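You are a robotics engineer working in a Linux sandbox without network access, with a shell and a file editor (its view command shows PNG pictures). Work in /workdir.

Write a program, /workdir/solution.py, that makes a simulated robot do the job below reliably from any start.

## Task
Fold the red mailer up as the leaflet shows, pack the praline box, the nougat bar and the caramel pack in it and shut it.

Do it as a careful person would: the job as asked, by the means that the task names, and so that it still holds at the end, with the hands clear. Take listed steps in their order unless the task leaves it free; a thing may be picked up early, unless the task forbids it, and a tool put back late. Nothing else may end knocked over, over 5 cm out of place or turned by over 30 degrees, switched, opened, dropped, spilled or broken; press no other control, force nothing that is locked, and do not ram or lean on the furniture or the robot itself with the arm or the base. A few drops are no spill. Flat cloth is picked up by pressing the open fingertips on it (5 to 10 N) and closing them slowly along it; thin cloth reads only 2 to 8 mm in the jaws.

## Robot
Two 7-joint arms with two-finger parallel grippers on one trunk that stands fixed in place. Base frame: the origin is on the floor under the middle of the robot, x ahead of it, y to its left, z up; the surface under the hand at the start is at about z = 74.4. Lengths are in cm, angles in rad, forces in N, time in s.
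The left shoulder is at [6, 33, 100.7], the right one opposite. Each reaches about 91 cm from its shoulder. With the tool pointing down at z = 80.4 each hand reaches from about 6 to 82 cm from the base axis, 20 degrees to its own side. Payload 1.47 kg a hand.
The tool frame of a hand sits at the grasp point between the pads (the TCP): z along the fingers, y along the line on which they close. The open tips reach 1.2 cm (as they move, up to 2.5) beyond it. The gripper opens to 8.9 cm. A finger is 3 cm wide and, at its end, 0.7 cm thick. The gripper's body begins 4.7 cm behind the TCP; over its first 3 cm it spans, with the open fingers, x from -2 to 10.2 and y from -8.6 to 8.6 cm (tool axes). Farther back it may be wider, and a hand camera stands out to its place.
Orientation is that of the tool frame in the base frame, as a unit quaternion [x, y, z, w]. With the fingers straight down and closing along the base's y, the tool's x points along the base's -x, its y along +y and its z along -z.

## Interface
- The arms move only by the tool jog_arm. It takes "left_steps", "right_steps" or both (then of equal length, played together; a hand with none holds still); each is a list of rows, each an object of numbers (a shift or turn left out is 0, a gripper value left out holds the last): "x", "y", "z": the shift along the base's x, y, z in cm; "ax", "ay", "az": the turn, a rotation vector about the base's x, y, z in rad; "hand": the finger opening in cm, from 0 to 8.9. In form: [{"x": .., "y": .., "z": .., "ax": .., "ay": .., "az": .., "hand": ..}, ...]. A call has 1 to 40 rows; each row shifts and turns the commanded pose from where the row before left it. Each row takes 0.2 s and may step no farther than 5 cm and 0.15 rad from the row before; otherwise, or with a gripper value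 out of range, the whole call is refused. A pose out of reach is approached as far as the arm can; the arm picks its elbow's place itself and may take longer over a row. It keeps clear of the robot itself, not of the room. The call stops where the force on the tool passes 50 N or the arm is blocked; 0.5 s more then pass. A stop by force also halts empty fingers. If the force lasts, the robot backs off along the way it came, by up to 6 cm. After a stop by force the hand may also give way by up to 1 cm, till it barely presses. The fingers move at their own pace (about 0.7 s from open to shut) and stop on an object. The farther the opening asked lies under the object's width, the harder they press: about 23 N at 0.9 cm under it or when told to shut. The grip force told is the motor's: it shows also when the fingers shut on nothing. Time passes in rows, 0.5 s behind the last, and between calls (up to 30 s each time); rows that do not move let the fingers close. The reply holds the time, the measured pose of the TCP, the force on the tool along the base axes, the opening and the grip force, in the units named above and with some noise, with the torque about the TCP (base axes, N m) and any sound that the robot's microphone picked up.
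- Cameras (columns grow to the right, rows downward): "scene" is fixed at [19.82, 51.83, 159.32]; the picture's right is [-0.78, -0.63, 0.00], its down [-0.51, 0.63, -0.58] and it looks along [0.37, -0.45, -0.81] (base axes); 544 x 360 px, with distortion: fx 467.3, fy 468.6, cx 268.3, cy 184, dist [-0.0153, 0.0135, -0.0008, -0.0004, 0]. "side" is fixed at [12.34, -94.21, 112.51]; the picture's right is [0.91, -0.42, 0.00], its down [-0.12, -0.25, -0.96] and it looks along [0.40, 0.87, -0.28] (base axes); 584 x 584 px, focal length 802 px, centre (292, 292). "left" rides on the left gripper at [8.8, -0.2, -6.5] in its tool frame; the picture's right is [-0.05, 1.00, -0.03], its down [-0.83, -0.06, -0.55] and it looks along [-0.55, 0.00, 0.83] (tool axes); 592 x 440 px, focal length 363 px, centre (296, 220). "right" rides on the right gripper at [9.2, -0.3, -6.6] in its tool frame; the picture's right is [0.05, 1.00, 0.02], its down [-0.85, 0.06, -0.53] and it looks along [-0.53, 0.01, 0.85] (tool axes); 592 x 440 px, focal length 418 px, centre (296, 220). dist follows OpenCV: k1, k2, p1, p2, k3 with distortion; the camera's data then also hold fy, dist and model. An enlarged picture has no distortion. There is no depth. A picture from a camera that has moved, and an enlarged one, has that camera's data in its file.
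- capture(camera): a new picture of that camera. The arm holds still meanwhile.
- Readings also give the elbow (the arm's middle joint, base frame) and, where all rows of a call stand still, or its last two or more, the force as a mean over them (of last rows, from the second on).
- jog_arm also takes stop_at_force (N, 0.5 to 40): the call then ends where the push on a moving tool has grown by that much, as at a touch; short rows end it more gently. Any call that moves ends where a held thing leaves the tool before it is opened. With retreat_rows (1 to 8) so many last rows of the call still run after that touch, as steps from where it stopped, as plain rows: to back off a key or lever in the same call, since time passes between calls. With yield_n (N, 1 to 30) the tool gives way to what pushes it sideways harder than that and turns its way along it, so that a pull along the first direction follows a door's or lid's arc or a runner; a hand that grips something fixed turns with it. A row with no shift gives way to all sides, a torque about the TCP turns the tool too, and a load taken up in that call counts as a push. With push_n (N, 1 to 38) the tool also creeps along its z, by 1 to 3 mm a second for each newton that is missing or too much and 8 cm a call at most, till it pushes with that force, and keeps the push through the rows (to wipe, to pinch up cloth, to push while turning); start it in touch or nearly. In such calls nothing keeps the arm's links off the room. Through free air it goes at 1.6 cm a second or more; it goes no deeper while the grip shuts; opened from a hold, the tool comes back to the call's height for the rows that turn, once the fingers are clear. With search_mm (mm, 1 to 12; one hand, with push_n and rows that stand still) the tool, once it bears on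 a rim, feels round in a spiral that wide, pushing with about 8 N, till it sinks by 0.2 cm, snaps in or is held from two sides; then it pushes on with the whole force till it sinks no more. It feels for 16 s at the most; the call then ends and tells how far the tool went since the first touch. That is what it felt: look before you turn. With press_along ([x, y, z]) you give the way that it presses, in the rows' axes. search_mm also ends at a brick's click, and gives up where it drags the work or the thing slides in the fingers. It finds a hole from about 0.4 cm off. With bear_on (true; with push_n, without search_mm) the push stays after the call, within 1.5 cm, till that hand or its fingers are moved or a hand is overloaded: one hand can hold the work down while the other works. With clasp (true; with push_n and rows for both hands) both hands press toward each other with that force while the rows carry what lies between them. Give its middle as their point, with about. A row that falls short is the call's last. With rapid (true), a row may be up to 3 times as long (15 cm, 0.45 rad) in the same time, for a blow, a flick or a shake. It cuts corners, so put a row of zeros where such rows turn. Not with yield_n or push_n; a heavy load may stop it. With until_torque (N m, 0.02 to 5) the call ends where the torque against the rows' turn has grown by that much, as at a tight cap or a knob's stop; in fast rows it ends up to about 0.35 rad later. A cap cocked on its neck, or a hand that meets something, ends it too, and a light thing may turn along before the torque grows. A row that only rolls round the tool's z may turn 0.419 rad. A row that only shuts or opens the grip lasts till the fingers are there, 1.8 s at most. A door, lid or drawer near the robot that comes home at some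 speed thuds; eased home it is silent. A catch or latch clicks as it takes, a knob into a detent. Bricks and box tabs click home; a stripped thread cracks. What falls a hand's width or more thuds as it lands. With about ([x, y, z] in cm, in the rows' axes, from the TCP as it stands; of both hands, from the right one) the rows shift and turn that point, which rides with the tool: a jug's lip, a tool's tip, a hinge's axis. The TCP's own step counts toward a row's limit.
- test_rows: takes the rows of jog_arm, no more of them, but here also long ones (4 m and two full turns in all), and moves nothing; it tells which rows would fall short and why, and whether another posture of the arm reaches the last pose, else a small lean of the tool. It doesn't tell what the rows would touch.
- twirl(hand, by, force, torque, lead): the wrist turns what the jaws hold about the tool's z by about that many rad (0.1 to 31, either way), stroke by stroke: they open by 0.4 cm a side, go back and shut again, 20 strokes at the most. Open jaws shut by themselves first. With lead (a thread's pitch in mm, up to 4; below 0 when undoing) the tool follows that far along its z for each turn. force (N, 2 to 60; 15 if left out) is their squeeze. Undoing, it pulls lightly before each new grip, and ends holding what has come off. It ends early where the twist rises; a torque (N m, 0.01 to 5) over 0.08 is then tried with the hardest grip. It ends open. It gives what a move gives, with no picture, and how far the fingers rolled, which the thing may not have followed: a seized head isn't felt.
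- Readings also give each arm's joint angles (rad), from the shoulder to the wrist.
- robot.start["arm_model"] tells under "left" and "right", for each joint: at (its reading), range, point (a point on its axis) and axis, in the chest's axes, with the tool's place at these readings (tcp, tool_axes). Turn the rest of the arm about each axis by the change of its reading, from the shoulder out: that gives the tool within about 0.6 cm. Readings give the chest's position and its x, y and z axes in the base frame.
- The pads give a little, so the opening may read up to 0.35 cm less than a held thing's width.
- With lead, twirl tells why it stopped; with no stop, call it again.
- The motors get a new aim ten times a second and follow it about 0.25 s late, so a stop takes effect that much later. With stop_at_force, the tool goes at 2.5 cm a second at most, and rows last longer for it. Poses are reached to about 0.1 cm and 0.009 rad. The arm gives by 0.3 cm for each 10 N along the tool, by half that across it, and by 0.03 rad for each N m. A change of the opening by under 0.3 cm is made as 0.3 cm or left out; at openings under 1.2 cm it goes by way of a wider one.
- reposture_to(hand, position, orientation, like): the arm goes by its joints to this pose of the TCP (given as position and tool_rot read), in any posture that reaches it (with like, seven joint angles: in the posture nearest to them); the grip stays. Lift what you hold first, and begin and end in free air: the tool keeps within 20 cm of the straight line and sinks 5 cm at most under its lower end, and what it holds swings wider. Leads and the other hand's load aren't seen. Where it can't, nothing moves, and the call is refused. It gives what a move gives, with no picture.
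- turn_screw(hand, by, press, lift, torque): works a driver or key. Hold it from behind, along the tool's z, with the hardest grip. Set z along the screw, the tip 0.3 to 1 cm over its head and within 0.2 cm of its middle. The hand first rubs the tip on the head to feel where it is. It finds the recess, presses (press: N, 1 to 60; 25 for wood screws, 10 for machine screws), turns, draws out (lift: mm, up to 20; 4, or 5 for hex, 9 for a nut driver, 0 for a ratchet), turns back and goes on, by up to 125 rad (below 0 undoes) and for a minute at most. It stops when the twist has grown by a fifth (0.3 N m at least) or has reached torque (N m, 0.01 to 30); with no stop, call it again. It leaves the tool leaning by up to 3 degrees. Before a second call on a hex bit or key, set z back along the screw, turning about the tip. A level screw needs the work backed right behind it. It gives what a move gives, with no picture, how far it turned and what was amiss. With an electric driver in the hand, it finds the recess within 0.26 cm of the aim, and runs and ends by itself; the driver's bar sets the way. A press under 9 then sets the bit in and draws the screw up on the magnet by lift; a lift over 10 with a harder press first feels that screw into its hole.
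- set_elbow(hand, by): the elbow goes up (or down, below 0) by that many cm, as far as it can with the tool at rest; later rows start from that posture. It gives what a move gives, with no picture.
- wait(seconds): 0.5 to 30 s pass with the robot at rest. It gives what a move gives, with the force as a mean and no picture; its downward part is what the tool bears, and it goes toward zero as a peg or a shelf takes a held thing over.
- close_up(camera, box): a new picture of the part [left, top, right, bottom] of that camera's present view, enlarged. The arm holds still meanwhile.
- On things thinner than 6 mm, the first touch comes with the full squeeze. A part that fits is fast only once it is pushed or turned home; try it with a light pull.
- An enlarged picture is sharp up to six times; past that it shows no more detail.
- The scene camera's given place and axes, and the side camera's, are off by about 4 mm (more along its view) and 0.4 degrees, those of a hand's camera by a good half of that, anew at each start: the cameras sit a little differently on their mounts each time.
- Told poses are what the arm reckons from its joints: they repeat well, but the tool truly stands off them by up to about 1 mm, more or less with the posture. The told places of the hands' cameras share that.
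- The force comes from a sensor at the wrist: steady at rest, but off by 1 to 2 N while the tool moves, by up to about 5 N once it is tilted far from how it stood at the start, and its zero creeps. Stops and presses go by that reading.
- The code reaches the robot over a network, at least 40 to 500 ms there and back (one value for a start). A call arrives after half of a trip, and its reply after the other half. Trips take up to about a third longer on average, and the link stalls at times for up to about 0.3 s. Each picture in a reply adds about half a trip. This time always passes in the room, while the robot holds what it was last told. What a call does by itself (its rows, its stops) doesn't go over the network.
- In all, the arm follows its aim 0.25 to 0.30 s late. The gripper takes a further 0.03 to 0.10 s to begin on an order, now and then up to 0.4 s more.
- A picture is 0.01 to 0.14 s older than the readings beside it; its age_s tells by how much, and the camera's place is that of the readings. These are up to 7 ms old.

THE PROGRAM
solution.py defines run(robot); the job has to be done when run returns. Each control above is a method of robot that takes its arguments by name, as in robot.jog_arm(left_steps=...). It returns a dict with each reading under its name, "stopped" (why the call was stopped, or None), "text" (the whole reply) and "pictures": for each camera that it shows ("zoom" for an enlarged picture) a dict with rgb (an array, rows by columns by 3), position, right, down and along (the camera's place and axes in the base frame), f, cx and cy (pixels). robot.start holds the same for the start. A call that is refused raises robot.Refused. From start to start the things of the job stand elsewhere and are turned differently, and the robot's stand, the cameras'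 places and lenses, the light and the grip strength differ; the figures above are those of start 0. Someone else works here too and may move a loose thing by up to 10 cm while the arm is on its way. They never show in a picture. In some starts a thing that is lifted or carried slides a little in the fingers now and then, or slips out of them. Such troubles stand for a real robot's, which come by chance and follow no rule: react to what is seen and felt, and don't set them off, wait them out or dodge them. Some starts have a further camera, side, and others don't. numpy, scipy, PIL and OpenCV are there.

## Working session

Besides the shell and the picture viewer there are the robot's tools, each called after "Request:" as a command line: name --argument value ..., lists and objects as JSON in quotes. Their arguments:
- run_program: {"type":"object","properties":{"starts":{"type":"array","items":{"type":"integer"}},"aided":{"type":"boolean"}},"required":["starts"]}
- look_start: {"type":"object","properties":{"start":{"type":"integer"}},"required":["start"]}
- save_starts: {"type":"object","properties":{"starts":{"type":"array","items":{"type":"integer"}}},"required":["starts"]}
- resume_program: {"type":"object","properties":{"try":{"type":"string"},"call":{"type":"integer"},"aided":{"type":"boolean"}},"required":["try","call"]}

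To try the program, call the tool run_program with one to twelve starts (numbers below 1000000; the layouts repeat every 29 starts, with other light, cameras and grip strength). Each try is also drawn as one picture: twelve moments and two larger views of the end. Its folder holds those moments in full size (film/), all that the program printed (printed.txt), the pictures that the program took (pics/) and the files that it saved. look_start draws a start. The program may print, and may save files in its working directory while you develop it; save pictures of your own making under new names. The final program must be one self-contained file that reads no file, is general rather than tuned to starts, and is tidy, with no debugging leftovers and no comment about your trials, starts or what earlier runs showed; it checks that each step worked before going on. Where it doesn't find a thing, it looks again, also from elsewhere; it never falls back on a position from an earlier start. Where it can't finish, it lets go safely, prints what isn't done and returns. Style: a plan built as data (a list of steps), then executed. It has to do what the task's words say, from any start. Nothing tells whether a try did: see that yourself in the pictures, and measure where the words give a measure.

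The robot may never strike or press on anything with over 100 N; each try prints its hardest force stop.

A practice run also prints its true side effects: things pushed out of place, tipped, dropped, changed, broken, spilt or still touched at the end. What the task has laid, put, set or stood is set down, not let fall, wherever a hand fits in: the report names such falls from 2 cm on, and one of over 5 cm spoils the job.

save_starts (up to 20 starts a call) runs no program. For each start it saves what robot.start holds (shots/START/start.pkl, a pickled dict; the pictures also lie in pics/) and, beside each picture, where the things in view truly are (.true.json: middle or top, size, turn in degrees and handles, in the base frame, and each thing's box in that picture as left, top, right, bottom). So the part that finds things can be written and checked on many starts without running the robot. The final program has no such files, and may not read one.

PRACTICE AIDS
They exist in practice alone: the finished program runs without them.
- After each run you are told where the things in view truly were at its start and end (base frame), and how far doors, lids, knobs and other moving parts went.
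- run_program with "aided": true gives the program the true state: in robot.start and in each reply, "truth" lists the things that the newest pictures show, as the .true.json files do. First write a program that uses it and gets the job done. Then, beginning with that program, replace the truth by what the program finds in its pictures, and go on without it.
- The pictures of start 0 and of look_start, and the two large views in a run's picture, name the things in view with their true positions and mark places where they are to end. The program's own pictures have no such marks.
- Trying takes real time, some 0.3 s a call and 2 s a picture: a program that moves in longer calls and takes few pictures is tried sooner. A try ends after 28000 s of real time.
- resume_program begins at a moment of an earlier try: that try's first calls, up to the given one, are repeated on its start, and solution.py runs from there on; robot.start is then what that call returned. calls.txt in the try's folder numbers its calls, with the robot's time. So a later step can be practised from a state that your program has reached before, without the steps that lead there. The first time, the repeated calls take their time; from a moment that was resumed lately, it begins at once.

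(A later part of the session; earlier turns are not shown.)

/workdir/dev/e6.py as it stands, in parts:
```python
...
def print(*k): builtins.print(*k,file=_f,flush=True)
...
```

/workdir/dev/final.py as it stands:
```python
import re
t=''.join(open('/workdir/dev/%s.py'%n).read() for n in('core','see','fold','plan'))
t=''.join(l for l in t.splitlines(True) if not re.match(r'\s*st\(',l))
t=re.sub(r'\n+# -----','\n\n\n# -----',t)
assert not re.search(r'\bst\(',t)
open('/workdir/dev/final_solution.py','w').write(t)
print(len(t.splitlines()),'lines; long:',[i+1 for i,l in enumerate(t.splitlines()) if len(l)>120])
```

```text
truly, at the start (base frame, cm): red mailer middle [36.1, 13.7, 74.6], turned -112.0 degrees; praline box middle [29.7, -34.5, 75.4], turned -36.0 degrees; red mailer inside top [36.4, 13.5, 74.8], turned -112.0 degrees; nougat bar middle [44.9, -24.4, 75.3], turned 84.0 degrees; caramel pack middle [51.7, -12.7, 75.3], turned 26.0 degrees; red mailer left back ear middle [48.9, 21.1, 74.6], turned to 0.0 degrees (shut 90.0, open 0.0); red mailer left lid wing middle [57.3, 16.8, 74.6], turned to 0.0 degrees (shut 90.0, open 0.0); red mailer back wall middle [44.8, 10.2, 74.6], turned to -0.0 degrees (shut 90.0, open 0.0); red mailer left outer wall middle [40.8, 25.6, 74.6], turned to -0.0 degrees (shut 90.0, open 0.0); red mailer left wall top middle [42.2, 29.1, 74.6], turned to 0.0 degrees (shut 90.0, open 0.0); red mailer lid middle [53.3, 6.8, 74.6], turned to -0.0 degrees (shut 90.0, open 0.0); red mailer left inner wall middle [43.5, 32.5, 74.6], turned to 0.0 degrees (shut 90.0, open 0.0); red mailer tuck flap middle [61.5, 3.6, 74.6], turned to -0.0 degrees (shut 90.0, open 0.0); red mailer left front ear middle [31.8, 27.9, 74.6], turned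 to -0.0 degrees (shut 90.0, open 0.0); red mailer right back ear middle [40.3, -0.6, 74.6], turned to 0.0 degrees (shut 90.0, open 0.0); red mailer front wall middle [27.4, 17.1, 74.6], turned to 0.0 degrees (shut 90.0, open 0.0)
truly, at the end (base frame, cm): red mailer middle [44.4, 10.5, 74.6], turned -106.0 degrees; praline box middle [44.4, 10.5, 75.7], turned 163.0 degrees; red mailer inside top [44.8, 10.4, 74.8], turned -106.0 degrees; nougat bar middle [43.2, 10.9, 77.4], turned 74.0 degrees; caramel pack middle [43.2, 10.7, 79.0], turned -106.0 degrees; red mailer left wall top middle [46.9, 19.1, 81.5], turned to 91.4 degrees (shut 90.0, open 0.0); red mailer right wall top middle [41.9, 1.8, 81.6], turned to 88.7 degrees (shut 90.0, open 0.0); red mailer left outer wall middle [47.0, 19.5, 78.1], turned to 89.6 degrees (shut 90.0, open 0.0); red mailer right outer wall middle [41.8, 1.5, 78.1], turned to 89.6 degrees (shut 90.0, open 0.0); red mailer left lid wing middle [46.7, 17.9, 78.8], turned to 99.5 degrees (shut 90.0, open 0.0); red mailer right lid wing middle [42.4, 3.0, 78.8], turned to 100.0 degrees (shut 90.0, open 0.0); red mailer right front ear middle [38.8, 2.7, 78.0], turned to 89.5 degrees (shut 90.0, open 0.0); red mailer left front ear middle [43.8, 20.0, 78.0], turned to 89.5 degrees (shut 90.0, open 0.0); red mailer left inner wall middle [46.8, 18.8, 78.1], turned to 88.0 degrees (shut 90.0, open 0.0); red mailer right inner wall middle [42.0, 2.2, 78.2], turned to 90.7 degrees (shut 90.0, open 0.0); red mailer left back ear middle [50.0, 18.2, 77.9], turned to 89.5 degrees (shut 90.0, open 0.0)
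truly, parts that move: red mailer left back ear turns from 90 (shut) to 0 (open) degrees: 0 at the start, -3.7 to 152.2 on the way, 89.5 at the end; red mailer left lid wing turns from 90 (shut) to 0 (open) degrees: 0 at the start, 0 to 166.7 on the way, 99.5 at the end; red mailer back wall turns from 90 (shut) to 0 (open) degrees: -0 at the start, -0.1 to 132.1 on the way, 90.6 at the end; red mailer left outer wall turns from 90 (shut) to 0 (open) degrees: -0 at the start, -5 to 90.4 on the way, 89.6 at the end; red mailer left wall top turns from 90 (shut) to 0 (open) degrees: 0 at the start, -1.6 to 94.1 on the way, 91.4 at the end; red mailer lid turns from 90 (shut) to 0 (open) degrees: -0 at the start, -10.7 to 91.5 on the way, 91.5 at the end; red mailer left inner wall turns from 90 (shut) to 0 (open) degrees: 0 at the start, 0 to 128.3 on the way, 88 at the end; red mailer tuck flap turns from 90 (shut) to 0 (open) degrees: -0 at the start, -0 to 110.9 on the way, 88.1 at the end
The mailer is folded, packed and shut.

start 150: the program ran to its end; ended at 1087 s after 517 calls; force stops 0; side effects: none; picture: runs/100_start150/film.png
truly, at the start (base frame, cm): red mailer middle [44.7, 23.1, 73.3], turned -105.0 degrees; praline box middle [59.1, -11.1, 74.0], turned -81.0 degrees; red mailer inside top [45.1, 23.0, 73.4], turned -105.0 degrees; nougat bar middle [67.8, -13.1, 73.9], turned -107.0 degrees; caramel pack middle [41.7, -13.4, 73.9], turned -79.0 degrees; red mailer front wall middle [35.7, 25.5, 73.3], turned to 0.0 degrees (shut 90.0, open 0.0); red mailer right inner wall middle [39.5, 3.5, 73.3], turned to 0.0 degrees (shut 90.0, open 0.0); red mailer right outer wall middle [41.5, 10.7, 73.3], turned to -0.0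 degrees (shut 90.0, open 0.0); red mailer right front ear middle [32.8, 14.2, 73.3], turned to -0.0 degrees (shut 90.0, open 0.0); red mailer back wall middle [53.8, 20.7, 73.3], turned to -0.0 degrees (shut 90.0, open 0.0); red mailer right wall top middle [40.5, 7.1, 73.3], turned to 0.0 degrees (shut 90.0, open 0.0); red mailer right back ear middle [50.7, 9.5, 73.3], turned to 0.0 degrees (shut 90.0, open 0.0); red mailer left front ear middle [38.8, 36.7, 73.3], turned to -0.0 degrees (shut 90.0, open 0.0); red mailer left outer wall middle [48.0, 35.5, 73.3], turned to -0.0 degrees (shut 90.0, open 0.0); red mailer left back ear middle [56.6, 32.0, 73.3], turned to 0.0 degrees (shut 90.0, open 0.0); red mailer left wall top middle [48.9, 39.1, 73.3], turned to 0.0 degrees (shut 90.0, open 0.0)
truly, at the end (base frame, cm): red mailer middle [46.1, 23.7, 73.3], turned -100.0 degrees; praline box middle [46.2, 23.6, 74.3], turned -10.0 degrees; red mailer inside top [46.5, 23.6, 73.4], turned -100.0 degrees; nougat bar middle [45.0, 23.8, 75.9], turned -100.0 degrees; caramel pack middle [44.9, 24.2, 77.5], turned -100.0 degrees; red mailer right wall top middle [44.6, 14.8, 80.2], turned to 86.5 degrees (shut 90.0, open 0.0); red mailer left wall top middle [47.6, 32.6, 80.2], turned to 92.3 degrees (shut 90.0, open 0.0); red mailer right outer wall middle [44.5, 14.5, 76.8], turned to 89.6 degrees (shut 90.0, open 0.0); red mailer left outer wall middle [47.6, 32.9, 76.8], turned to 89.6 degrees (shut 90.0, open 0.0); red mailer right lid wing middle [45.0, 16.0, 77.5], turned to 100.5 degrees (shut 90.0, open 0.0); red mailer right front ear middle [41.4, 15.3, 76.6], turned to 89.5 degrees (shut 90.0, open 0.0); red mailer left lid wing middle [47.6, 31.3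, 77.5], turned to 100.7 degrees (shut 90.0, open 0.0); red mailer right inner wall middle [44.7, 15.2, 76.8], turned to 92.9 degrees (shut 90.0, open 0.0); red mailer left front ear middle [44.4, 33.1, 76.6], turned to 89.5 degrees (shut 90.0, open 0.0); red mailer left inner wall middle [47.5, 32.2, 76.8], turned to 87.1 degrees (shut 90.0, open 0.0); red mailer left back ear middle [50.8, 32.0, 76.6], turned to 89.5 degrees (shut 90.0, open 0.0)
truly, parts that move: red mailer front wall turns from 90 (shut) to 0 (open) degrees: 0 at the start, 0 to 133 on the way, 90.1 at the end; red mailer right inner wall turns from 90 (shut) to 0 (open) degrees: 0 at the start, 0 to 132.4 on the way, 92.9 at the end; red mailer right outer wall turns from 90 (shut) to 0 (open) degrees: -0 at the start, -4.6 to 90.5 on the way, 89.6 at the end; red mailer right front ear turns from 90 (shut) to 0 (open) degrees: -0 at the start, -0 to 157.6 on the way, 89.5 at the end; red mailer back wall turns from 90 (shut) to 0 (open) degrees: -0 at the start, -0.1 to 132 on the way, 90.3 at the end; red mailer right wall top turns from 90 (shut) to 0 (open) degrees: 0 at the start, -3.3 to 88.3 on the way, 86.5 at the end; red mailer right back ear turns from 90 (shut) to 0 (open) degrees: 0 at the start, -3.2 to 153.2 on the way, 89.5 at the end; red mailer left front ear turns from 90 (shut) to 0 (open) degrees: -0 at the start, -1.6 to 157.7 on the way, 89.5 at the end
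The mailer is folded, packed and shut.
```

```bash
cd /workdir; dev/s 100
```

```text
start117 found 0.84 dz 0.22 drags 1 takes 4 looks 0.88 0.89 0.94 card 0.00 0.00 0.00 0.00 0.00 0.00 0.00  rolls 3c 2c slid 0.02 0.06 0.04 packed 1038 1182 1011 978 pile 0.3 bent -2.1 home -0.13
start120 found 0.86 dz 0.23 drags 1 takes 4 looks 0.93 0.93 0.93 card 0.00 0.00 0.00 0.00 0.00 0.00 0.00  rolls 2c 2c slid 0.21 0.45 -0.04 packed 950 1072 944 987 pile -0.5 bent -2.8 home -0.19
start121 found 0.85 dz 0.10 drags 0 takes 4 looks 0.97 0.97 0.98 card 0.00 0.00 0.00 0.00 0.00 0.00 0.00  rolls 3c 2c slid 0.05 0.22 -0.03 packed 1056 926 857 904 pile -0.3 bent -2.7 home -0.10
start123 found 0.87 dz 0.29 drags 0 takes 4 looks 0.83 0.97 0.97 card 0.00 0.00 0.00 0.00 0.00 0.00 0.00 moved rolls 2c 2c slid 0.17 0.04 -0.09 packed 1206 129 1042 997 1015 pile 0.1 bent -2.7 home -0.13
start125 found 0.90 dz 0.02 drags 0 takes 4 looks 0.92 0.97 0.97 card 0.00 0.00 0.00 0.00 0.00 0.00 0.00 moved rolls 2c 2c slid -0.24 0.09 -0.18 packed 1049 1010 15 1026 1075 pile -0.1 bent -2.3 home -0.17
start126 found 0.85 dz 0.11 drags 0 takes 4 looks 0.96 0.96 0.97 card 0.00 0.00 0.00 0.00 0.00 0.00 0.00  rolls 2c 3c slid -0.12 0.00 -0.14 packed 1002 1019 942 1009 pile -0.1 bent -2.5 home -0.12
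    == pack the praline box 338 772   TROUBLE stopped in row 5 (right hand): the held thing left the tool; the commanded pose is now the measured one l F[-0.2 -0.4  0.6] w8.57 r F[ 0.3 -0.7  0.2] w4.24 [0.1 0.1 0.2] 0/0 
start128 found 0.92 dz 0.21 drags 1 takes 4 looks 0.92 0.92 0.92 card 0.00 0.00 0.00 0.00 0.00 0.00 0.00 moved rolls 3c 2c slid -0.04 -0.10 -0.00 packed 1091 912 922 913 pile -0.7 bent -2. home -0.16
start129 found 0.90 dz 0.14 drags 0 takes 4 looks 0.83 0.95 0.96 card 0.00 0.00 0.00 0.00 0.00 0.00 0.00 moved rolls 2c 2c slid 0.07 -0.00 0.07 packed 1132 1274 984 997 pile -0.1 bent -2.1 home -0.09
start130 found 0.80 dz 0.13 drags 0 takes 4 looks 0.95 0.95 0.95 card 0.00 0.00 0.07 0.00 0.00 0.00 0.00  rolls 2c 2c slid -0.05 -0.02 0.10 packed 1012 1172 854 907 pile -0.1 bent -2.5 home -0.11
start150 found 0.85 dz 0.15 drags 0 takes 4 looks 0.95 0.96 0.96 card 0.00 0.00 0.00 0.00 0.00 0.00 0.00  rolls 2c 2c slid -0.02 0.07 0.13 packed 1136 939 921 829 pile 0.1 bent -2.4 home -0.06
```

```bash
cd /workdir; sed -n '/== roll the left/,/== raise the right/p' runs/100_start121/log.txt | grep -E "rolled|press|final|home|click|look|!" | cut -c1-170; echo; sed -n '/== roll the left/,/== raise the right/p' runs/100_start150/log.txt | grep -E "rolled|press|final|home|click" | cut -c1-150; grep -h -A3 "  pile" runs/0[789]*/log.txt runs/100*/log.txt | grep -oE "[LR]WT=[0-9]+" | sort | uniq -c
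```

```text
  look right 1.00  [ 0.1 -0.   0.2] -0/0 BW=59 FW=67 LIW=25 LOW=50
  rolled l F[-1.  -4.8  3.6] w1.60 [0.  0.1 0.2] -0/0 LIW=130 LWT=39 RLW=-5
   ! 223 jog_arm ['row 9 (left hand): LEFT'] ['l'] [-1.1, -1.5, 0.6] [0.2, 0.6, 9.1] [([44.8, 23.9], -105.0)]
  press 0 4.51 l F[-2.5  0.1 11.8] w0.92 [0.  0.1 0.2] -0/0 LIW=119 LWT=60 RLW=-5
  press 5 4.46 l F[-6.5 -4.4 28.4] w1.12 [0.  0.1 0.2] -0/0 LIW=117 LWT=62 RLW=-5
   ! 240 jog_arm ['heard: click, click'] ['l'] [-8.6, -3.7, 27.6] [-0.3, 0.6, 8.7] [([44.9, 23.9], -105.0)]
  press 6 3.36 l F[-8.5 -6.9 33.5] w1.31 [0.  0.1 0.2] -0/0 LIW=100 LWT=81 RLW=-5
  final l F[-8.5 -6.9 33.5] w1.31 [0.  0.1 0.2] -0/0 LIW=100 LWT=81 RLW=-5
   ! 242 jog_arm ['row 5 (left hand): LEFT'] ['l'] [-2.0, 0.3, 4.0] [-3.3, -1.5, 14.8] [([44.9, 23.9], -105.0)]
  home 3.32 [-1.7 -0.8  1.8  2.5  1.5  0.8  1.9] l F[-2.  -0.2  4. ] w1.01 [0.  0.1 0.2] -0/0 RLW=-5
  look left 1.00  [-0.1  0.1  0.2] -0/0 LWT=85

  rolled l F[-0.9 -4.1  4.6] w1.43 [-0.1 -0.   0.2] 0/0 BW=85 LIW=127 LWT=44 RLW=-4
  press 0 3.56 l F[-1.5 -1.3 10.3] w1.00 [-0.1  0.1  0.2] 0/0 BW=85 LIW=119 LWT=60 RLW=-4
   ! 231 jog_arm ['heard: click, click'] ['l'] [-4.1, -2.6, 21.2] [0.0, -0.7, 9.1] [([44.7, 23.9], -105.0)]
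  press 5 3.23 l F[-4.3 -5.4 26.5] w1.19 [-0.1  0.1  0.2] 0/0 BW=85 RLW=-4
  final l F[-6.1 -7.2 33.6] w1.19 [-0.1  0.1  0.2] 0/0 BW=85 RLW=-4
  home 3.19 [-1.7 -0.8  1.8  2.5  1.5  0.7  1.9] l F[-1.9 -0.7  5.1] w1.05 [-0.1  0.1  0.2] 0/0 RLW=-4
      2 LWT=84
      1 LWT=85
```

```bash
cd /workdir; mkdir -p dev/old/v100; cp dev/{core,see,fold,plan}.py dev/old/v100/; python3 dev/final.py; cp dev/final_solution.py solution.py; python3 -c "import solution; print(len(solution.PLAN))"; rm -rf __pycache__; grep -nE "truth|open\(|pickle|\bst\(|log\(" solution.py; tail -32 solution.py; md5sum solution.py
```

```text
1356 lines; long: []
20
439:        logs = np.log(cv2.GaussianBlur(picture["rgb"].astype(np.float32), (0, 0), 0.7) + 6)
]


def stand_back(job):
    """Lets go of whatever is held and takes both hands out of the way."""
    job.carrying, job.holds = False, {}
    for h in sorted(NAME, key=lambda h: -job.place(h)[2]):
        for action in (release, park):
            try:
                action(job, h)
            except (Trouble, job.robot.Refused) as trouble:
                print(f"The {NAME[h]} hand could not stand back: {trouble}")


def attempt(job, what, step, arguments):
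    for _ in range(TRIES):
        try:
            step(job, *arguments)
            return True
        except (Trouble, job.robot.Refused) as trouble:
            print(f"Could not {what}: {trouble}")
            stand_back(job)
    return False


def run(robot):
    job = Job(robot)
    for done, step in enumerate(PLAN):
        if not attempt(job, *step):
            print("Not done:", "; ".join(what for what, _, _ in PLAN[done:]))
            return
    print("The mailer is folded, packed and shut.")
e7c400c7f7111f9ef680c099eeebc22a  solution.py
```

Request:
run_program --starts '[15,16,17,18,19,20,21,22,23,24,25,26]'

```text
start 15: the program ran to its end; ended at 1178 s after 556 calls; force stops 0; side effects: none; picture: runs/101_start15/film.png
truly, at the start (base frame, cm): red mailer middle [45.7, 13.4, 75.0], turned -44.0 degrees; praline box middle [71.3, -3.6, 75.6], turned 72.0 degrees; red mailer inside top [45.9, 13.7, 75.1], turned -44.0 degrees; nougat bar middle [36.7, -13.3, 75.6], turned -81.0 degrees; caramel pack middle [48.5, -13.5, 75.6], turned -166.0 degrees; red mailer left outer wall middle [36.4, 22.3, 75.0], turned to -0.0 degrees (shut 90.0, open 0.0); red mailer left back ear middle [43.7, 28.1, 75.0], turned to 0.0 degrees (shut 90.0, open 0.0); red mailer left wall top middle [33.7, 24.9, 75.0], turned to 0.0 degrees (shut 90.0, open 0.0); red mailer left inner wall middle [31.0, 27.5, 75.0], turned to 0.0 degrees (shut 90.0, open 0.0); red mailer right front ear middle [47.7, -1.3, 75.0], turned to -0.0 degrees (shut 90.0, open 0.0); red mailer left front ear middle [30.9, 14.8, 75.0], turned to -0.0 degrees (shut 90.0, open 0.0); red mailer back wall middle [52.2, 20.2, 75.0], turned to -0.0 degrees (shut 90.0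, open 0.0); red mailer left lid wing middle [50.8, 34.3, 75.0], turned to 0.0 degrees (shut 90.0, open 0.0); red mailer front wall middle [39.2, 6.7, 75.0], turned to 0.0 degrees (shut 90.0, open 0.0); red mailer lid middle [58.5, 26.8, 75.0], turned to -0.0 degrees (shut 90.0, open 0.0); red mailer right inner wall middle [60.3, -0.7, 75.0], turned to 0.0 degrees (shut 90.0, open 0.0)
truly, at the end (base frame, cm): red mailer middle [45.4, 13.7, 75.0], turned -81.0 degrees; praline box middle [45.4, 13.6, 75.9], turned -171.0 degrees; red mailer inside top [45.8, 13.8, 75.1], turned -81.0 degrees; nougat bar middle [44.3, 13.6, 77.5], turned -81.0 degrees; caramel pack middle [44.4, 13.2, 79.1], turned 100.0 degrees; red mailer left wall top middle [43.9, 22.6, 81.9], turned to 89.3 degrees (shut 90.0, open 0.0); red mailer right wall top middle [46.9, 4.8, 81.9], turned to 83.5 degrees (shut 90.0, open 0.0); red mailer left outer wall middle [43.9, 22.9, 78.5], turned to 89.6 degrees (shut 90.0, open 0.0); red mailer left lid wing middle [44.3, 21.4, 79.1], turned to 100.5 degrees (shut 90.0, open 0.0); red mailer right outer wall middle [46.9, 4.5, 78.5], turned to 89.6 degrees (shut 90.0, open 0.0); red mailer left inner wall middle [44.0, 22.2, 78.5], turned to 90.1 degrees (shut 90.0, open 0.0); red mailer left front ear middle [40.7, 22.1, 78.3], turned to 89.5 degrees (shut 90.0, open 0.0); red mailer right front ear middle [43.6, 4.3, 78.3], turned to 89.5 degrees (shut 90.0, open 0.0); red mailer right lid wing middle [46.8, 6.1, 79.1], turned to 100.3 degrees (shut 90.0, open 0.0); red mailer right inner wall middle [46.8, 5.2, 78.6], turned to 95.9 degrees (shut 90.0, open 0.0); red mailer left back ear middle [47.1, 23.1, 78.3], turned to 89.5 degrees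 (shut 90.0, open 0.0)
truly, parts that move: red mailer left outer wall turns from 90 (shut) to 0 (open) degrees: -0 at the start, -0 to 90.4 on the way, 89.6 at the end; red mailer left back ear turns from 90 (shut) to 0 (open) degrees: 0 at the start, 0 to 153.8 on the way, 89.5 at the end; red mailer left wall top turns from 90 (shut) to 0 (open) degrees: 0 at the start, -3.1 to 91.3 on the way, 89.3 at the end; red mailer left inner wall turns from 90 (shut) to 0 (open) degrees: 0 at the start, 0 to 127.5 on the way, 90.1 at the end; red mailer right front ear turns from 90 (shut) to 0 (open) degrees: -0 at the start, -0 to 158.1 on the way, 89.5 at the end; red mailer left front ear turns from 90 (shut) to 0 (open) degrees: -0 at the start, -1.8 to 158.1 on the way, 89.5 at the end; red mailer back wall turns from 90 (shut) to 0 (open) degrees: -0 at the start, -0.1 to 132.1 on the way, 90.8 at the end; red mailer left lid wing turns from 90 (shut) to 0 (open) degrees: 0 at the start, 0 to 168.1 on the way, 100.5 at the end
Could not pack the praline box: it is not between the fingers
The mailer is folded, packed and shut.

start 16: the program ran to its end; ended at 1046 s after 504 calls; force stops 0; side effects: none; picture: runs/101_start16/film.png
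truly, at the start (base frame, cm): red mailer middle [46.7, 27.2, 73.9], turned -105.0 degrees; praline box middle [63.2, -2.4, 74.7], turned -23.0 degrees; red mailer inside top [47.1, 27.1, 74.1], turned -105.0 degrees; nougat bar middle [44.4, -19.5, 74.7], turned 85.0 degrees; caramel pack middle [73.6, -9.0, 74.6], turned 14.0 degrees; red mailer back wall middle [55.7, 24.9, 73.9], turned to -0.0 degrees (shut 90.0, open 0.0); red mailer front wall middle [37.7, 29.6, 73.9], turned to 0.0 degrees (shut 90.0, open 0.0); red mailer right outer wall middle [43.4, 14.9, 73.9], turned to -0.0 degrees (shut 90.0, open 0.0); red mailer left outer wall middle [49.9, 39.6, 73.9], turned to -0.0 degrees (shut 90.0, open 0.0); red mailer right back ear middle [52.7, 13.7, 73.9], turned to 0.0 degrees (shut 90.0, open 0.0); red mailer left back ear middle [58.5, 36.2, 73.9], turned to 0.0 degrees (shut 90.0, open 0.0); red mailer right front ear middle [34.8, 18.3, 73.9], turned to -0.0 degrees (shut 90.0, open 0.0); red mailer left front ear middle [40.7, 40.8, 73.9], turned to -0.0 degrees (shut 90.0, open 0.0); red mailer right wall top middle [42.5, 11.2, 73.9], turned to 0.0 degrees (shut 90.0, open 0.0); red mailer left wall top middle [50.9, 43.3, 73.9], turned to 0.0 degrees (shut 90.0, open 0.0); red mailer lid middle [64.6, 22.6, 73.9], turned to -0.0 degrees (shut 90.0, open 0.0)
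truly, at the end (base frame, cm): red mailer middle [47.8, 27.2, 73.9], turned -98.0 degrees; praline box middle [47.9, 27.2, 75.0], turned -8.0 degrees; red mailer inside top [48.2, 27.1, 74.1], turned -98.0 degrees; nougat bar middle [46.6, 27.5, 76.7], turned 81.0 degrees; caramel pack middle [46.5, 27.4, 78.4], turned 81.0 degrees; red mailer left wall top middle [49.1, 36.1, 80.8], turned to 91.6 degrees (shut 90.0, open 0.0); red mailer right wall top middle [46.5, 18.3, 80.9], turned to 88.9 degrees (shut 90.0, open 0.0); red mailer left outer wall middle [49.2, 36.5, 77.4], turned to 89.6 degrees (shut 90.0, open 0.0); red mailer right outer wall middle [46.5, 17.9, 77.4], turned to 89.6 degrees (shut 90.0, open 0.0); red mailer left lid wing middle [49.1, 34.8, 78.1], turned to 101.2 degrees (shut 90.0, open 0.0); red mailer right lid wing middle [46.9, 19.5, 78.1], turned to 100.7 degrees (shut 90.0, open 0.0); red mailer right front ear middle [43.3, 18.8, 77.3], turned to 89.5 degrees (shut 90.0, open 0.0); red mailer left front ear middle [45.9, 36.6, 77.3], turned to 89.5 degrees (shut 90.0, open 0.0); red mailer left inner wall middle [49.1, 35.8, 77.4], turned to 87.8 degrees (shut 90.0, open 0.0); red mailer right inner wall middle [46.6, 18.7, 77.5], turned to 90.5 degrees (shut 90.0, open 0.0); red mailer left back ear middle [52.3, 35.7, 77.2], turned to 89.5 degrees (shut 90.0, open 0.0)
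truly, parts that move: red mailer back wall turns from 90 (shut) to 0 (open) degrees: -0 at the start, -0.1 to 132.3 on the way, 90.5 at the end; red mailer front wall turns from 90 (shut) to 0 (open) degrees: 0 at the start, 0 to 132.7 on the way, 89.9 at the end; red mailer right outer wall turns from 90 (shut) to 0 (open) degrees: -0 at the start, -4.9 to 90.5 on the way, 89.6 at the end; red mailer left outer wall turns from 90 (shut) to 0 (open) degrees: -0 at the start, -0 to 90.4 on the way, 89.6 at the end; red mailer right back ear turns from 90 (shut) to 0 (open) degrees: 0 at the start, -3.6 to 153.8 on the way, 89.5 at the end; red mailer left back ear turns from 90 (shut) to 0 (open) degrees: 0 at the start, 0 to 154.3 on the way, 89.5 at the end; red mailer right front ear turns from 90 (shut) to 0 (open) degrees: -0 at the start, -0 to 157.1 on the way, 89.5 at the end; red mailer left front ear turns from 90 (shut) to 0 (open) degrees: -0 at the start, -1.8 to 157.2 on the way, 89.5 at the end
The mailer is folded, packed and shut.

start 17: the program ran to its end; ended at 1048 s after 517 calls; force stops 1, the hardest at 59 N; side effects: none; picture: runs/101_start17/film.png
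truly, at the start (base frame, cm): red mailer middle [40.3, 19.7, 74.9], turned -79.0 degrees; praline box middle [48.9, -9.6, 75.6], turned 160.0 degrees; red mailer inside top [40.7, 19.8, 75.1], turned -79.0 degrees; nougat bar middle [60.1, -19.5, 75.6], turned -9.0 degrees; caramel pack middle [32.1, -11.7, 75.6], turned -101.0 degrees; red mailer right inner wall middle [44.3, -0.2, 74.9], turned to 0.0 degrees (shut 90.0, open 0.0); red mailer right wall top middle [43.5, 3.4, 74.9], turned to 0.0 degrees (shut 90.0, open 0.0); red mailer left outer wall middle [37.8, 32.2, 74.9], turned to -0.0 degrees (shut 90.0, open 0.0); red mailer front wall middle [31.1, 17.9, 74.9], turned to 0.0 degrees (shut 90.0, open 0.0); red mailer back wall middle [49.5, 21.5, 74.9], turned to -0.0 degrees (shut 90.0, open 0.0); red mailer left front ear middle [29.0, 29.3, 74.9], turned to -0.0 degrees (shut 90.0, open 0.0); red mailer left back ear middle [47.0, 32.9, 74.9], turned to 0.0 degrees (shut 90.0, open 0.0); red mailer left wall top middle [37.0, 36.0, 74.9], turned to 0.0 degrees (shut 90.0, open 0.0); red mailer right outer wall middle [42.8, 7.1, 74.9], turned to -0.0 degrees (shut 90.0, open 0.0); red mailer left inner wall middle [36.3, 39.6, 74.9], turned to 0.0 degrees (shut 90.0, open 0.0); red mailer right front ear middle [33.5, 6.5, 74.9], turned to -0.0 degrees (shut 90.0, open 0.0)
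truly, at the end (base frame, cm): red mailer middle [42.8, 20.0, 74.9], turned -77.0 degrees; praline box middle [43.3, 19.8, 75.9], turned -167.0 degrees; red mailer inside top [43.2, 20.1, 75.1], turned -77.0 degrees; nougat bar middle [41.8, 19.8, 77.5], turned -76.0 degrees; caramel pack middle [41.5, 19.9, 79.0], turned -76.0 degrees; red mailer left wall top middle [40.7, 28.8, 81.8], turned to 91.7 degrees (shut 90.0, open 0.0); red mailer right wall top middle [44.9, 11.3, 81.9], turned to 90.2 degrees (shut 90.0, open 0.0); red mailer left outer wall middle [40.6, 29.1, 78.4], turned to 89.6 degrees (shut 90.0, open 0.0); red mailer left lid wing middle [41.1, 27.6, 79.1], turned to 100.9 degrees (shut 90.0, open 0.0); red mailer left inner wall middle [40.8, 28.4, 78.4], turned to 87.7 degrees (shut 90.0, open 0.0); red mailer left front ear middle [37.5, 28.0, 78.3], turned to 89.5 degrees (shut 90.0, open 0.0); red mailer right outer wall middle [44.9, 10.9, 78.4], turned to 89.6 degrees (shut 90.0, open 0.0); red mailer right front ear middle [41.7, 10.5, 78.3], turned to 89.5 degrees (shut 90.0, open 0.0); red mailer right lid wing middle [44.7, 12.6, 79.1], turned to 101.4 degrees (shut 90.0, open 0.0); red mailer left back ear middle [43.8, 29.5, 78.2], turned to 89.5 degrees (shut 90.0, open 0.0); red mailer right inner wall middle [44.8, 11.6, 78.5], turned to 89.2 degrees (shut 90.0, open 0.0)
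truly, parts that move: red mailer right inner wall turns from 90 (shut) to 0 (open) degrees: 0 at the start, 0 to 129.5 on the way, 89.2 at the end; red mailer right wall top turns from 90 (shut) to 0 (open) degrees: 0 at the start, -2.9 to 92.1 on the way, 90.2 at the end; red mailer left outer wall turns from 90 (shut) to 0 (open) degrees: -0 at the start, -0 to 90.4 on the way, 89.6 at the end; red mailer front wall turns from 90 (shut) to 0 (open) degrees: 0 at the start, 0 to 132.4 on the way, 89.4 at the end; red mailer back wall turns from 90 (shut) to 0 (open) degrees: -0 at the start, -0.1 to 132.2 on the way, 90.8 at the end; red mailer left front ear turns from 90 (shut) to 0 (open) degrees: -0 at the start, -2 to 155.9 on the way, 89.5 at the end; red mailer left back ear turns from 90 (shut) to 0 (open) degrees: 0 at the start, 0 to 155.9 on the way, 89.5 at the end; red mailer left wall top turns from 90 (shut) to 0 (open) degrees: 0 at the start, -3 to 94 on the way, 91.7 at the end
Could not roll the left inner wall in: stopped in row 2 (left hand): the force on the tool passed its limit at 59 N (the readings are from after the stop); the commanded pose is now the measured one
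The mailer is folded, packed and shut.

start 18: the program ran to its end; ended at 148 s after 93 calls; force stops 0; side effects: none; picture: runs/101_start18/film.png
truly, at the start (base frame, cm): red mailer middle [62.4, 24.1, 74.8], turned 133.0 degrees; praline box middle [46.5, -10.6, 75.5], turned -65.0 degrees; red mailer inside top [62.2, 23.8, 75.0], turned 133.0 degrees; nougat bar middle [69.1, -3.5, 75.5], turned 137.0 degrees; caramel pack middle [67.6, -22.6, 75.5], turned -126.0 degrees; red mailer right outer wall middle [53.8, 33.5, 74.8], turned to -0.0 degrees (shut 90.0, open 0.0); red mailer right wall top middle [51.2, 36.3, 74.8], turned to 0.0 degrees (shut 90.0, open 0.0); red mailer right front ear middle [61.3, 38.9, 74.8], turned to -0.0 degrees (shut 90.0, open 0.0); red mailer right back ear middle [47.8, 26.4, 74.8], turned to 0.0 degrees (shut 90.0, open 0.0); red mailer right inner wall middle [48.7, 39.0, 74.8], turned to 0.0 degrees (shut 90.0, open 0.0); red mailer front wall middle [69.3, 30.4, 74.8], turned to 0.0 degrees (shut 90.0, open 0.0); red mailer back wall middle [55.6, 17.7, 74.8], turned to -0.0 degrees (shut 90.0, open 0.0); red mailer right lid wing middle [41.5, 19.4, 74.8], turned to 0.0 degrees (shut 90.0, open 0.0); red mailer lid middle [48.8, 11.5, 74.8], turned to -0.0 degrees (shut 90.0, open 0.0); red mailer left outer wall middle [71.1, 14.7, 74.8], turned to -0.0 degrees (shut 90.0, open 0.0); red mailer left front ear middle [77.1, 21.8, 74.8], turned to -0.0 degrees (shut 90.0, open 0.0)
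truly, at the end (base frame, cm): red mailer middle [62.4, 24.1, 74.8], turned 133.0 degrees; praline box middle [46.5, -10.6, 75.5], turned -65.0 degrees; red mailer inside top [62.2, 23.8, 75.0], turned 133.0 degrees; nougat bar middle [69.1, -3.5, 75.5], turned 137.0 degrees; caramel pack middle [67.6, -22.6, 75.5], turned -126.0 degrees; red mailer right inner wall middle [48.7, 39.0, 74.8], turned to 0.0 degrees (shut 90.0, open 0.0); red mailer right wall top middle [51.2, 36.3, 74.8], turned to 0.0 degrees (shut 90.0, open 0.0); red mailer left lid wing middle [56.1, 3.6, 74.8], turned to 0.0 degrees (shut 90.0, open 0.0); red mailer right outer wall middle [53.8, 33.5, 74.8], turned to -0.0 degrees (shut 90.0, open 0.0); red mailer left back ear middle [63.6, 9.3, 74.8], turned to 0.0 degrees (shut 90.0, open 0.0); red mailer right back ear middle [47.8, 26.4, 74.8], turned to 0.0 degrees (shut 90.0, open 0.0); red mailer right front ear middle [61.3, 38.9, 74.8], turned to -0.0 degrees (shut 90.0, open 0.0); red mailer lid middle [48.8, 11.5, 74.8], turned to -0.0 degrees (shut 90.0, open 0.0); gingerbread roof plank middle [46.2, 58.5, 75.0], turned -2.0 degrees; red mailer left wall top middle [73.7, 11.9, 74.8], turned to 0.0 degrees (shut 90.0, open 0.0); red mailer left inner wall middle [76.2, 9.1, 74.8], turned to 0.0 degrees (shut 90.0, open 0.0)
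truly, parts that move: red mailer right outer wall turns from 90 (shut) to 0 (open) degrees: -0 at the start, -0 to -0 on the way, -0 at the end; red mailer right wall top turns from 90 (shut) to 0 (open) degrees: 0 at the start, 0 to 0 on the way, 0 at the end; red mailer right front ear turns from 90 (shut) to 0 (open) degrees: -0 at the start, -0 to -0 on the way, -0 at the end; red mailer right back ear turns from 90 (shut) to 0 (open) degrees: 0 at the start, 0 to 0 on the way, 0 at the end; red mailer right inner wall turns from 90 (shut) to 0 (open) degrees: 0 at the start, 0 to 0 on the way, 0 at the end; red mailer front wall turns from 90 (shut) to 0 (open) degrees: 0 at the start, 0 to 0 on the way, 0 at the end; red mailer back wall turns from 90 (shut) to 0 (open) degrees: -0 at the start, -0 to -0 on the way, -0 at the end; red mailer right lid wing turns from 90 (shut) to 0 (open) degrees: 0 at the start, 0 to 0 on the way, 0 at the end
Could not find the flat mailer: the views of the flat mailer do not agree
Could not find the flat mailer: the views of the flat mailer do not agree
Could not find the flat mailer: the views of the flat mailer do not agree
Could not find the flat mailer: the views of the flat mailer do not agree
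Not done: find the flat mailer; bring it within reach; raise the front wall; raise the back wall; fold the right back ear in; fold the right front ear in; fold the left back ear in; fold the left front ear in; raise the left side wall; roll the left inner wall in; raise the right side wall; roll the right inner wall in; bring the box within reach; pack the praline box; pack the nougat bar; pack the caramel pack; fold the left wing in; fold the right wing in; clear the way for the wings; shut the lid

start 19: the program ran to its end; ended at 1101 s after 511 calls; force stops 0; side effects: none; picture: runs/101_start19/film.png
truly, at the start (base frame, cm): red mailer middle [36.4, 20.2, 73.2], turned -97.0 degrees; praline box middle [40.2, -10.4, 73.9], turned -161.0 degrees; red mailer inside top [36.7, 20.1, 73.3], turned -97.0 degrees; nougat bar middle [56.2, -15.9, 73.9], turned 5.0 degrees; caramel pack middle [62.9, -1.1, 73.9], turned -36.0 degrees; red mailer left back ear middle [46.9, 30.7, 73.2], turned to 0.0 degrees (shut 90.0, open 0.0); red mailer left outer wall middle [37.8, 32.9, 73.2], turned to -0.0 degrees (shut 90.0, open 0.0); red mailer left wall top middle [38.3, 36.7, 73.2], turned to 0.0 degrees (shut 90.0, open 0.0); red mailer left inner wall middle [38.7, 40.4, 73.2], turned to 0.0 degrees (shut 90.0, open 0.0); red mailer left lid wing middle [56.0, 28.7, 73.2], turned to 0.0 degrees (shut 90.0, open 0.0); red mailer back wall middle [45.7, 19.1, 73.2], turned to -0.0 degrees (shut 90.0, open 0.0); red mailer right inner wall middle [34.0, 0.0, 73.2], turned to 0.0 degrees (shut 90.0, open 0.0); red mailer left front ear middle [28.6, 32.8, 73.2], turned to -0.0 degrees (shut 90.0, open 0.0); red mailer right back ear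 middle [44.1, 7.5, 73.2], turned to 0.0 degrees (shut 90.0, open 0.0); red mailer right wall top middle [34.4, 3.7, 73.2], turned to 0.0 degrees (shut 90.0, open 0.0); red mailer lid middle [54.8, 18.0, 73.2], turned to -0.0 degrees (shut 90.0, open 0.0)
truly, at the end (base frame, cm): red mailer middle [40.0, 20.4, 73.2], turned -91.0 degrees; praline box middle [40.1, 20.2, 74.2], turned -2.0 degrees; red mailer inside top [40.4, 20.4, 73.3], turned -91.0 degrees; nougat bar middle [38.9, 20.2, 75.9], turned -91.0 degrees; caramel pack middle [38.8, 20.2, 77.5], turned -92.0 degrees; red mailer left wall top middle [40.1, 29.4, 80.1], turned to 89.2 degrees (shut 90.0, open 0.0); red mailer right wall top middle [39.8, 11.4, 80.1], turned to 87.5 degrees (shut 90.0, open 0.0); red mailer left outer wall middle [40.1, 29.8, 76.7], turned to 89.6 degrees (shut 90.0, open 0.0); red mailer left lid wing middle [40.3, 28.1, 77.4], turned to 100.5 degrees (shut 90.0, open 0.0); red mailer right outer wall middle [39.8, 11.1, 76.7], turned to 89.6 degrees (shut 90.0, open 0.0); red mailer left inner wall middle [40.1, 29.1, 76.7], turned to 90.2 degrees (shut 90.0, open 0.0); red mailer left front ear middle [36.8, 29.5, 76.5], turned to 89.5 degrees (shut 90.0, open 0.0); red mailer right lid wing middle [40.0, 12.7, 77.4], turned to 100.6 degrees (shut 90.0, open 0.0); red mailer right front ear middle [36.5, 11.5, 76.5], turned to 89.5 degrees (shut 90.0, open 0.0); red mailer right inner wall middle [39.8, 11.8, 76.7], turned to 91.8 degrees (shut 90.0, open 0.0); red mailer left back ear middle [43.3, 29.4, 76.5], turned to 89.5 degrees (shut 90.0, open 0.0)
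truly, parts that move: red mailer left back ear turns from 90 (shut) to 0 (open) degrees: 0 at the start, 0 to 153.5 on the way, 89.5 at the end; red mailer left outer wall turns from 90 (shut) to 0 (open) degrees: -0 at the start, -0 to 90.5 on the way, 89.6 at the end; red mailer left wall top turns from 90 (shut) to 0 (open) degrees: 0 at the start, -3.1 to 91.4 on the way, 89.2 at the end; red mailer left inner wall turns from 90 (shut) to 0 (open) degrees: 0 at the start, 0 to 127 on the way, 90.2 at the end; red mailer left lid wing turns from 90 (shut) to 0 (open) degrees: 0 at the start, 0 to 168.5 on the way, 100.5 at the end; red mailer back wall turns from 90 (shut) to 0 (open) degrees: -0 at the start, -0.1 to 132.3 on the way, 90.6 at the end; red mailer right inner wall turns from 90 (shut) to 0 (open) degrees: 0 at the start, 0 to 133.2 on the way, 91.8 at the end; red mailer left front ear turns from 90 (shut) to 0 (open) degrees: -0 at the start, -2 to 158.6 on the way, 89.5 at the end
The mailer is folded, packed and shut.

start 20: the program ran to its end; ended at 1132 s after 533 calls; force stops 0; side effects: none; picture: runs/101_start20/film.png
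truly, at the start (base frame, cm): red mailer middle [43.1, 7.6, 74.9], turned -73.0 degrees; praline box middle [66.5, -16.8, 75.6], turned 9.0 degrees; red mailer inside top [43.4, 7.7, 75.1], turned -73.0 degrees; nougat bar middle [47.9, -33.6, 75.6], turned -19.0 degrees; caramel pack middle [43.5, -22.9, 75.6], turned 58.0 degrees; red mailer front wall middle [34.1, 4.8, 74.9], turned to 0.0 degrees (shut 90.0, open 0.0); red mailer left front ear middle [30.9, 16.0, 74.9], turned to -0.0 degrees (shut 90.0, open 0.0); red mailer left outer wall middle [39.3, 19.8, 74.9], turned to -0.0 degrees (shut 90.0, open 0.0); red mailer left wall top middle [38.2, 23.4, 74.9], turned to 0.0 degrees (shut 90.0, open 0.0); red mailer back wall middle [52.0, 10.3, 74.9], turned to -0.0 degrees (shut 90.0, open 0.0); red mailer left back ear middle [48.5, 21.4, 74.9], turned to 0.0 degrees (shut 90.0, open 0.0); red mailer right front ear middle [37.6, -6.3, 74.9], turned to -0.0 degrees (shut 90.0, open 0.0); red mailer left inner wall middle [37.1, 27.0, 74.9], turned to 0.0 degrees (shut 90.0, open 0.0); red mailer right outer wall middle [46.8, -4.7, 74.9], turned to -0.0 degrees (shut 90.0, open 0.0); red mailer right back ear middle [55.2, -0.9, 74.9], turned to 0.0 degrees (shut 90.0, open 0.0); red mailer right wall top middle [47.9, -8.3, 74.9], turned to 0.0 degrees (shut 90.0, open 0.0)
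truly, at the end (base frame, cm): red mailer middle [45.2, 7.1, 74.9], turned -71.0 degrees; praline box middle [45.4, 6.9, 75.9], turned 18.0 degrees; red mailer inside top [45.6, 7.2, 75.1], turned -71.0 degrees; nougat bar middle [44.2, 6.5, 77.6], turned -72.0 degrees; caramel pack middle [44.0, 6.5, 79.3], turned 108.0 degrees; red mailer left wall top middle [42.4, 15.6, 81.8], turned to 90.0 degrees (shut 90.0, open 0.0); red mailer right wall top middle [48.1, -1.5, 81.8], turned to 90.5 degrees (shut 90.0, open 0.0); red mailer left outer wall middle [42.3, 15.9, 78.4], turned to 89.6 degrees (shut 90.0, open 0.0); red mailer left lid wing middle [42.9, 14.4, 79.1], turned to 102.0 degrees (shut 90.0, open 0.0); red mailer right outer wall middle [48.2, -1.8, 78.4], turned to 89.6 degrees (shut 90.0, open 0.0); red mailer left front ear middle [39.2, 14.6, 78.3], turned to 89.5 degrees (shut 90.0, open 0.0); red mailer left inner wall middle [42.5, 15.3, 78.4], turned to 89.4 degrees (shut 90.0, open 0.0); red mailer right front ear middle [45.0, -2.5, 78.3], turned to 89.5 degrees (shut 90.0, open 0.0); red mailer right lid wing middle [47.9, -0.2, 79.1], turned to 100.4 degrees (shut 90.0, open 0.0); red mailer right inner wall middle [48.0, -1.1, 78.4], turned to 88.9 degrees (shut 90.0, open 0.0); red mailer left back ear middle [45.4, 16.7, 78.2], turned to 89.5 degrees (shut 90.0, open 0.0)
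truly, parts that move: red mailer front wall turns from 90 (shut) to 0 (open) degrees: 0 at the start, 0 to 132.4 on the way, 89.4 at the end; red mailer left front ear turns from 90 (shut) to 0 (open) degrees: -0 at the start, -1.9 to 156.6 on the way, 89.5 at the end; red mailer left outer wall turns from 90 (shut) to 0 (open) degrees: -0 at the start, -0 to 91 on the way, 89.6 at the end; red mailer left wall top turns from 90 (shut) to 0 (open) degrees: 0 at the start, -2.2 to 92 on the way, 90 at the end; red mailer back wall turns from 90 (shut) to 0 (open) degrees: -0 at the start, -0.1 to 132.1 on the way, 90.6 at the end; red mailer left back ear turns from 90 (shut) to 0 (open) degrees: 0 at the start, 0 to 155.6 on the way, 89.5 at the end; red mailer right front ear turns from 90 (shut) to 0 (open) degrees: -0 at the start, -0 to 156.6 on the way, 89.5 at the end; red mailer left inner wall turns from 90 (shut) to 0 (open) degrees: 0 at the start, 0 to 126.8 on the way, 89.4 at the end
The mailer is folded, packed and shut.

start 21: the program ran to its end; ended at 1115 s after 513 calls; force stops 0; side effects: none; picture: runs/101_start21/film.png
truly, at the start (base frame, cm): red mailer middle [40.7, 17.6, 75.1], turned -88.0 degrees; praline box middle [51.8, -16.4, 75.9], turned 20.0 degrees; red mailer inside top [41.1, 17.6, 75.3], turned -88.0 degrees; nougat bar middle [57.5, -6.8, 75.8], turned 168.0 degrees; caramel pack middle [33.4, -13.8, 75.8], turned 86.0 degrees; red mailer back wall middle [50.1, 17.9, 75.1], turned to -0.0 degrees (shut 90.0, open 0.0); red mailer front wall middle [31.4, 17.3, 75.1], turned to 0.0 degrees (shut 90.0, open 0.0); red mailer left outer wall middle [40.3, 30.4, 75.1], turned to -0.0 degrees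 (shut 90.0, open 0.0); red mailer left back ear middle [49.6, 29.5, 75.1], turned to 0.0 degrees (shut 90.0, open 0.0); red mailer right outer wall middle [41.1, 4.8, 75.1], turned to -0.0 degrees (shut 90.0, open 0.0); red mailer right back ear middle [50.2, 6.2, 75.1], turned to 0.0 degrees (shut 90.0, open 0.0); red mailer left front ear middle [31.2, 29.0, 75.1], turned to -0.0 degrees (shut 90.0, open 0.0); red mailer left wall top middle [40.2, 34.2, 75.1], turned to 0.0 degrees (shut 90.0, open 0.0); red mailer right front ear middle [31.8, 5.7, 75.1], turned to -0.0 degrees (shut 90.0, open 0.0); red mailer lid middle [59.2, 18.1, 75.1], turned to -0.0 degrees (shut 90.0, open 0.0); red mailer right wall top middle [41.2, 1.0, 75.1], turned to 0.0 degrees (shut 90.0, open 0.0)
truly, at the end (base frame, cm): red mailer middle [44.2, 17.8, 75.1], turned -83.0 degrees; praline box middle [44.5, 17.7, 76.2], turned -173.0 degrees; red mailer inside top [44.6, 17.9, 75.3], turned -83.0 degrees; nougat bar middle [43.1, 17.6, 77.9], turned 98.0 degrees; caramel pack middle [42.9, 17.9, 79.5], turned 98.0 degrees; red mailer left wall top middle [43.1, 26.7, 82.0], turned to 90.8 degrees (shut 90.0, open 0.0); red mailer right wall top middle [45.4, 8.9, 82.1], turned to 88.5 degrees (shut 90.0, open 0.0); red mailer left outer wall middle [43.0, 27.1, 78.6], turned to 89.6 degrees (shut 90.0, open 0.0); red mailer left lid wing middle [43.4, 25.5, 79.3], turned to 101.3 degrees (shut 90.0, open 0.0); red mailer right outer wall middle [45.5, 8.5, 78.6], turned to 89.6 degrees (shut 90.0, open 0.0); red mailer right front ear middle [42.2, 8.4, 78.5], turned to 89.5 degrees (shut 90.0, open 0.0); red mailer left inner wall middle [43.1, 26.4, 78.6], turned to 88.6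 degrees (shut 90.0, open 0.0); red mailer left front ear middle [39.8, 26.3, 78.5], turned to 89.5 degrees (shut 90.0, open 0.0); red mailer right lid wing middle [45.4, 10.2, 79.3], turned to 101.2 degrees (shut 90.0, open 0.0); red mailer right inner wall middle [45.4, 9.2, 78.7], turned to 90.9 degrees (shut 90.0, open 0.0); red mailer left back ear middle [46.3, 27.2, 78.4], turned to 89.5 degrees (shut 90.0, open 0.0)
truly, parts that move: red mailer back wall turns from 90 (shut) to 0 (open) degrees: -0 at the start, -0.1 to 132.2 on the way, 90.8 at the end; red mailer front wall turns from 90 (shut) to 0 (open) degrees: 0 at the start, 0 to 132.6 on the way, 89.4 at the end; red mailer left outer wall turns from 90 (shut) to 0 (open) degrees: -0 at the start, -0 to 90.5 on the way, 89.6 at the end; red mailer left back ear turns from 90 (shut) to 0 (open) degrees: 0 at the start, 0 to 156.1 on the way, 89.5 at the end; red mailer right outer wall turns from 90 (shut) to 0 (open) degrees: -0 at the start, -5.2 to 90.5 on the way, 89.6 at the end; red mailer right back ear turns from 90 (shut) to 0 (open) degrees: 0 at the start, -4.2 to 153.4 on the way, 89.5 at the end; red mailer left front ear turns from 90 (shut) to 0 (open) degrees: -0 at the start, -2 to 157.1 on the way, 89.5 at the end; red mailer left wall top turns from 90 (shut) to 0 (open) degrees: 0 at the start, -3.1 to 93.6 on the way, 90.8 at the end
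The mailer is folded, packed and shut.

start 22: the program ran to its end; ended at 1151 s after 546 calls; force stops 1, the hardest at 56 N; side effects: none; picture: runs/101_start22/film.png
truly, at the start (base frame, cm): red mailer middle [37.7, 29.0, 75.1], turned -41.0 degrees; praline box middle [34.4, 0.7, 75.8], turned 56.0 degrees; red mailer inside top [38.0, 29.3, 75.3], turned -41.0 degrees; nougat bar middle [50.0, -12.2, 75.8], turned -151.0 degrees; caramel pack middle [55.1, -0.5, 75.8], turned 167.0 degrees; red mailer front wall middle [31.6, 22.0, 75.1], turned to 0.0 degrees (shut 90.0, open 0.0); red mailer back wall middle [43.8, 36.0, 75.1], turned to -0.0 degrees (shut 90.0, open 0.0); red mailer left outer wall middle [28.0, 37.4, 75.1], turned to -0.0 degrees (shut 90.0, open 0.0); red mailer right outer wall middle [47.3, 20.6, 75.1], turned to -0.0 degrees (shut 90.0, open 0.0); red mailer left front ear middle [22.9, 29.7, 75.1], turned to -0.0 degrees (shut 90.0, open 0.0); red mailer right front ear middle [40.4, 14.4, 75.1], turned to -0.0 degrees (shut 90.0, open 0.0); red mailer left back ear middle [35.0, 43.6, 75.1], turned to 0.0 degrees (shut 90.0, open 0.0); red mailer right back ear middle [52.5, 28.3, 75.1], turned to 0.0 degrees (shut 90.0, open 0.0); red mailer right inner wall middle [53.0, 15.6, 75.1], turned to 0.0 degrees (shut 90.0, open 0.0); red mailer left wall top middle [25.2, 39.9, 75.1], turned to 0.0 degrees (shut 90.0, open 0.0); red mailer right wall top middle [50.2, 18.1, 75.1], turned to 0.0 degrees (shut 90.0, open 0.0)
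truly, at the end (base frame, cm): red mailer middle [36.6, 31.5, 75.1], turned -83.0 degrees; praline box middle [36.7, 31.5, 76.1], turned -174.0 degrees; red mailer inside top [37.0, 31.6, 75.3], turned -83.0 degrees; nougat bar middle [35.5, 31.1, 77.7], turned -84.0 degrees; caramel pack middle [35.4, 31.4, 79.4], turned 96.0 degrees; red mailer left wall top middle [35.6, 40.5, 82.0], turned to 84.4 degrees (shut 90.0, open 0.0); red mailer right wall top middle [37.7, 22.6, 82.0], turned to 86.3 degrees (shut 90.0, open 0.0); red mailer left outer wall middle [35.6, 40.8, 78.6], turned to 89.6 degrees (shut 90.0, open 0.0); red mailer left lid wing middle [35.9, 39.2, 79.3], turned to 100.7 degrees (shut 90.0, open 0.0); red mailer right outer wall middle [37.7, 22.3, 78.6], turned to 89.6 degrees (shut 90.0, open 0.0); red mailer left inner wall middle [35.6, 40.1, 78.7], turned to 95.0 degrees (shut 90.0, open 0.0); red mailer right front ear middle [34.4, 22.2, 78.4], turned to 89.5 degrees (shut 90.0, open 0.0); red mailer right lid wing middle [37.7, 23.9, 79.3], turned to 100.1 degrees (shut 90.0, open 0.0); red mailer left front ear middle [32.4, 40.1, 78.4], turned to 89.5 degrees (shut 90.0, open 0.0); red mailer right inner wall middle [37.6, 23.0, 78.7], turned to 93.1 degrees (shut 90.0, open 0.0); red mailer left back ear middle [38.8, 40.9, 78.4], turned to 89.5 degrees (shut 90.0, open 0.0)
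truly, parts that move: red mailer front wall turns from 90 (shut) to 0 (open) degrees: 0 at the start, 0 to 133 on the way, 89.7 at the end; red mailer back wall turns from 90 (shut) to 0 (open) degrees: -0 at the start, -0.1 to 132.4 on the way, 90.7 at the end; red mailer left outer wall turns from 90 (shut) to 0 (open) degrees: -0 at the start, -0 to 90.5 on the way, 89.6 at the end; red mailer right outer wall turns from 90 (shut) to 0 (open) degrees: -0 at the start, -5.2 to 90.5 on the way, 89.6 at the end; red mailer left front ear turns from 90 (shut) to 0 (open) degrees: -0 at the start, -1.9 to 158 on the way, 89.5 at the end; red mailer right front ear turns from 90 (shut) to 0 (open) degrees: -0 at the start, -0 to 157 on the way, 89.5 at the end; red mailer left back ear turns from 90 (shut) to 0 (open) degrees: 0 at the start, 0 to 154.5 on the way, 89.5 at the end; red mailer right back ear turns from 90 (shut) to 0 (open) degrees: 0 at the start, -3.6 to 152.8 on the way, 89.5 at the end
Could not roll the left inner wall in: stopped in row 5 (left hand): the force on the tool passed its limit at 56 N (the readings are from after the stop); the commanded pose is now the measured one
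The mailer is folded, packed and shut.

start 23: the program ran to its end; ended at 1289 s after 569 calls; force stops 0; side effects: none; picture: runs/101_start23/film.png
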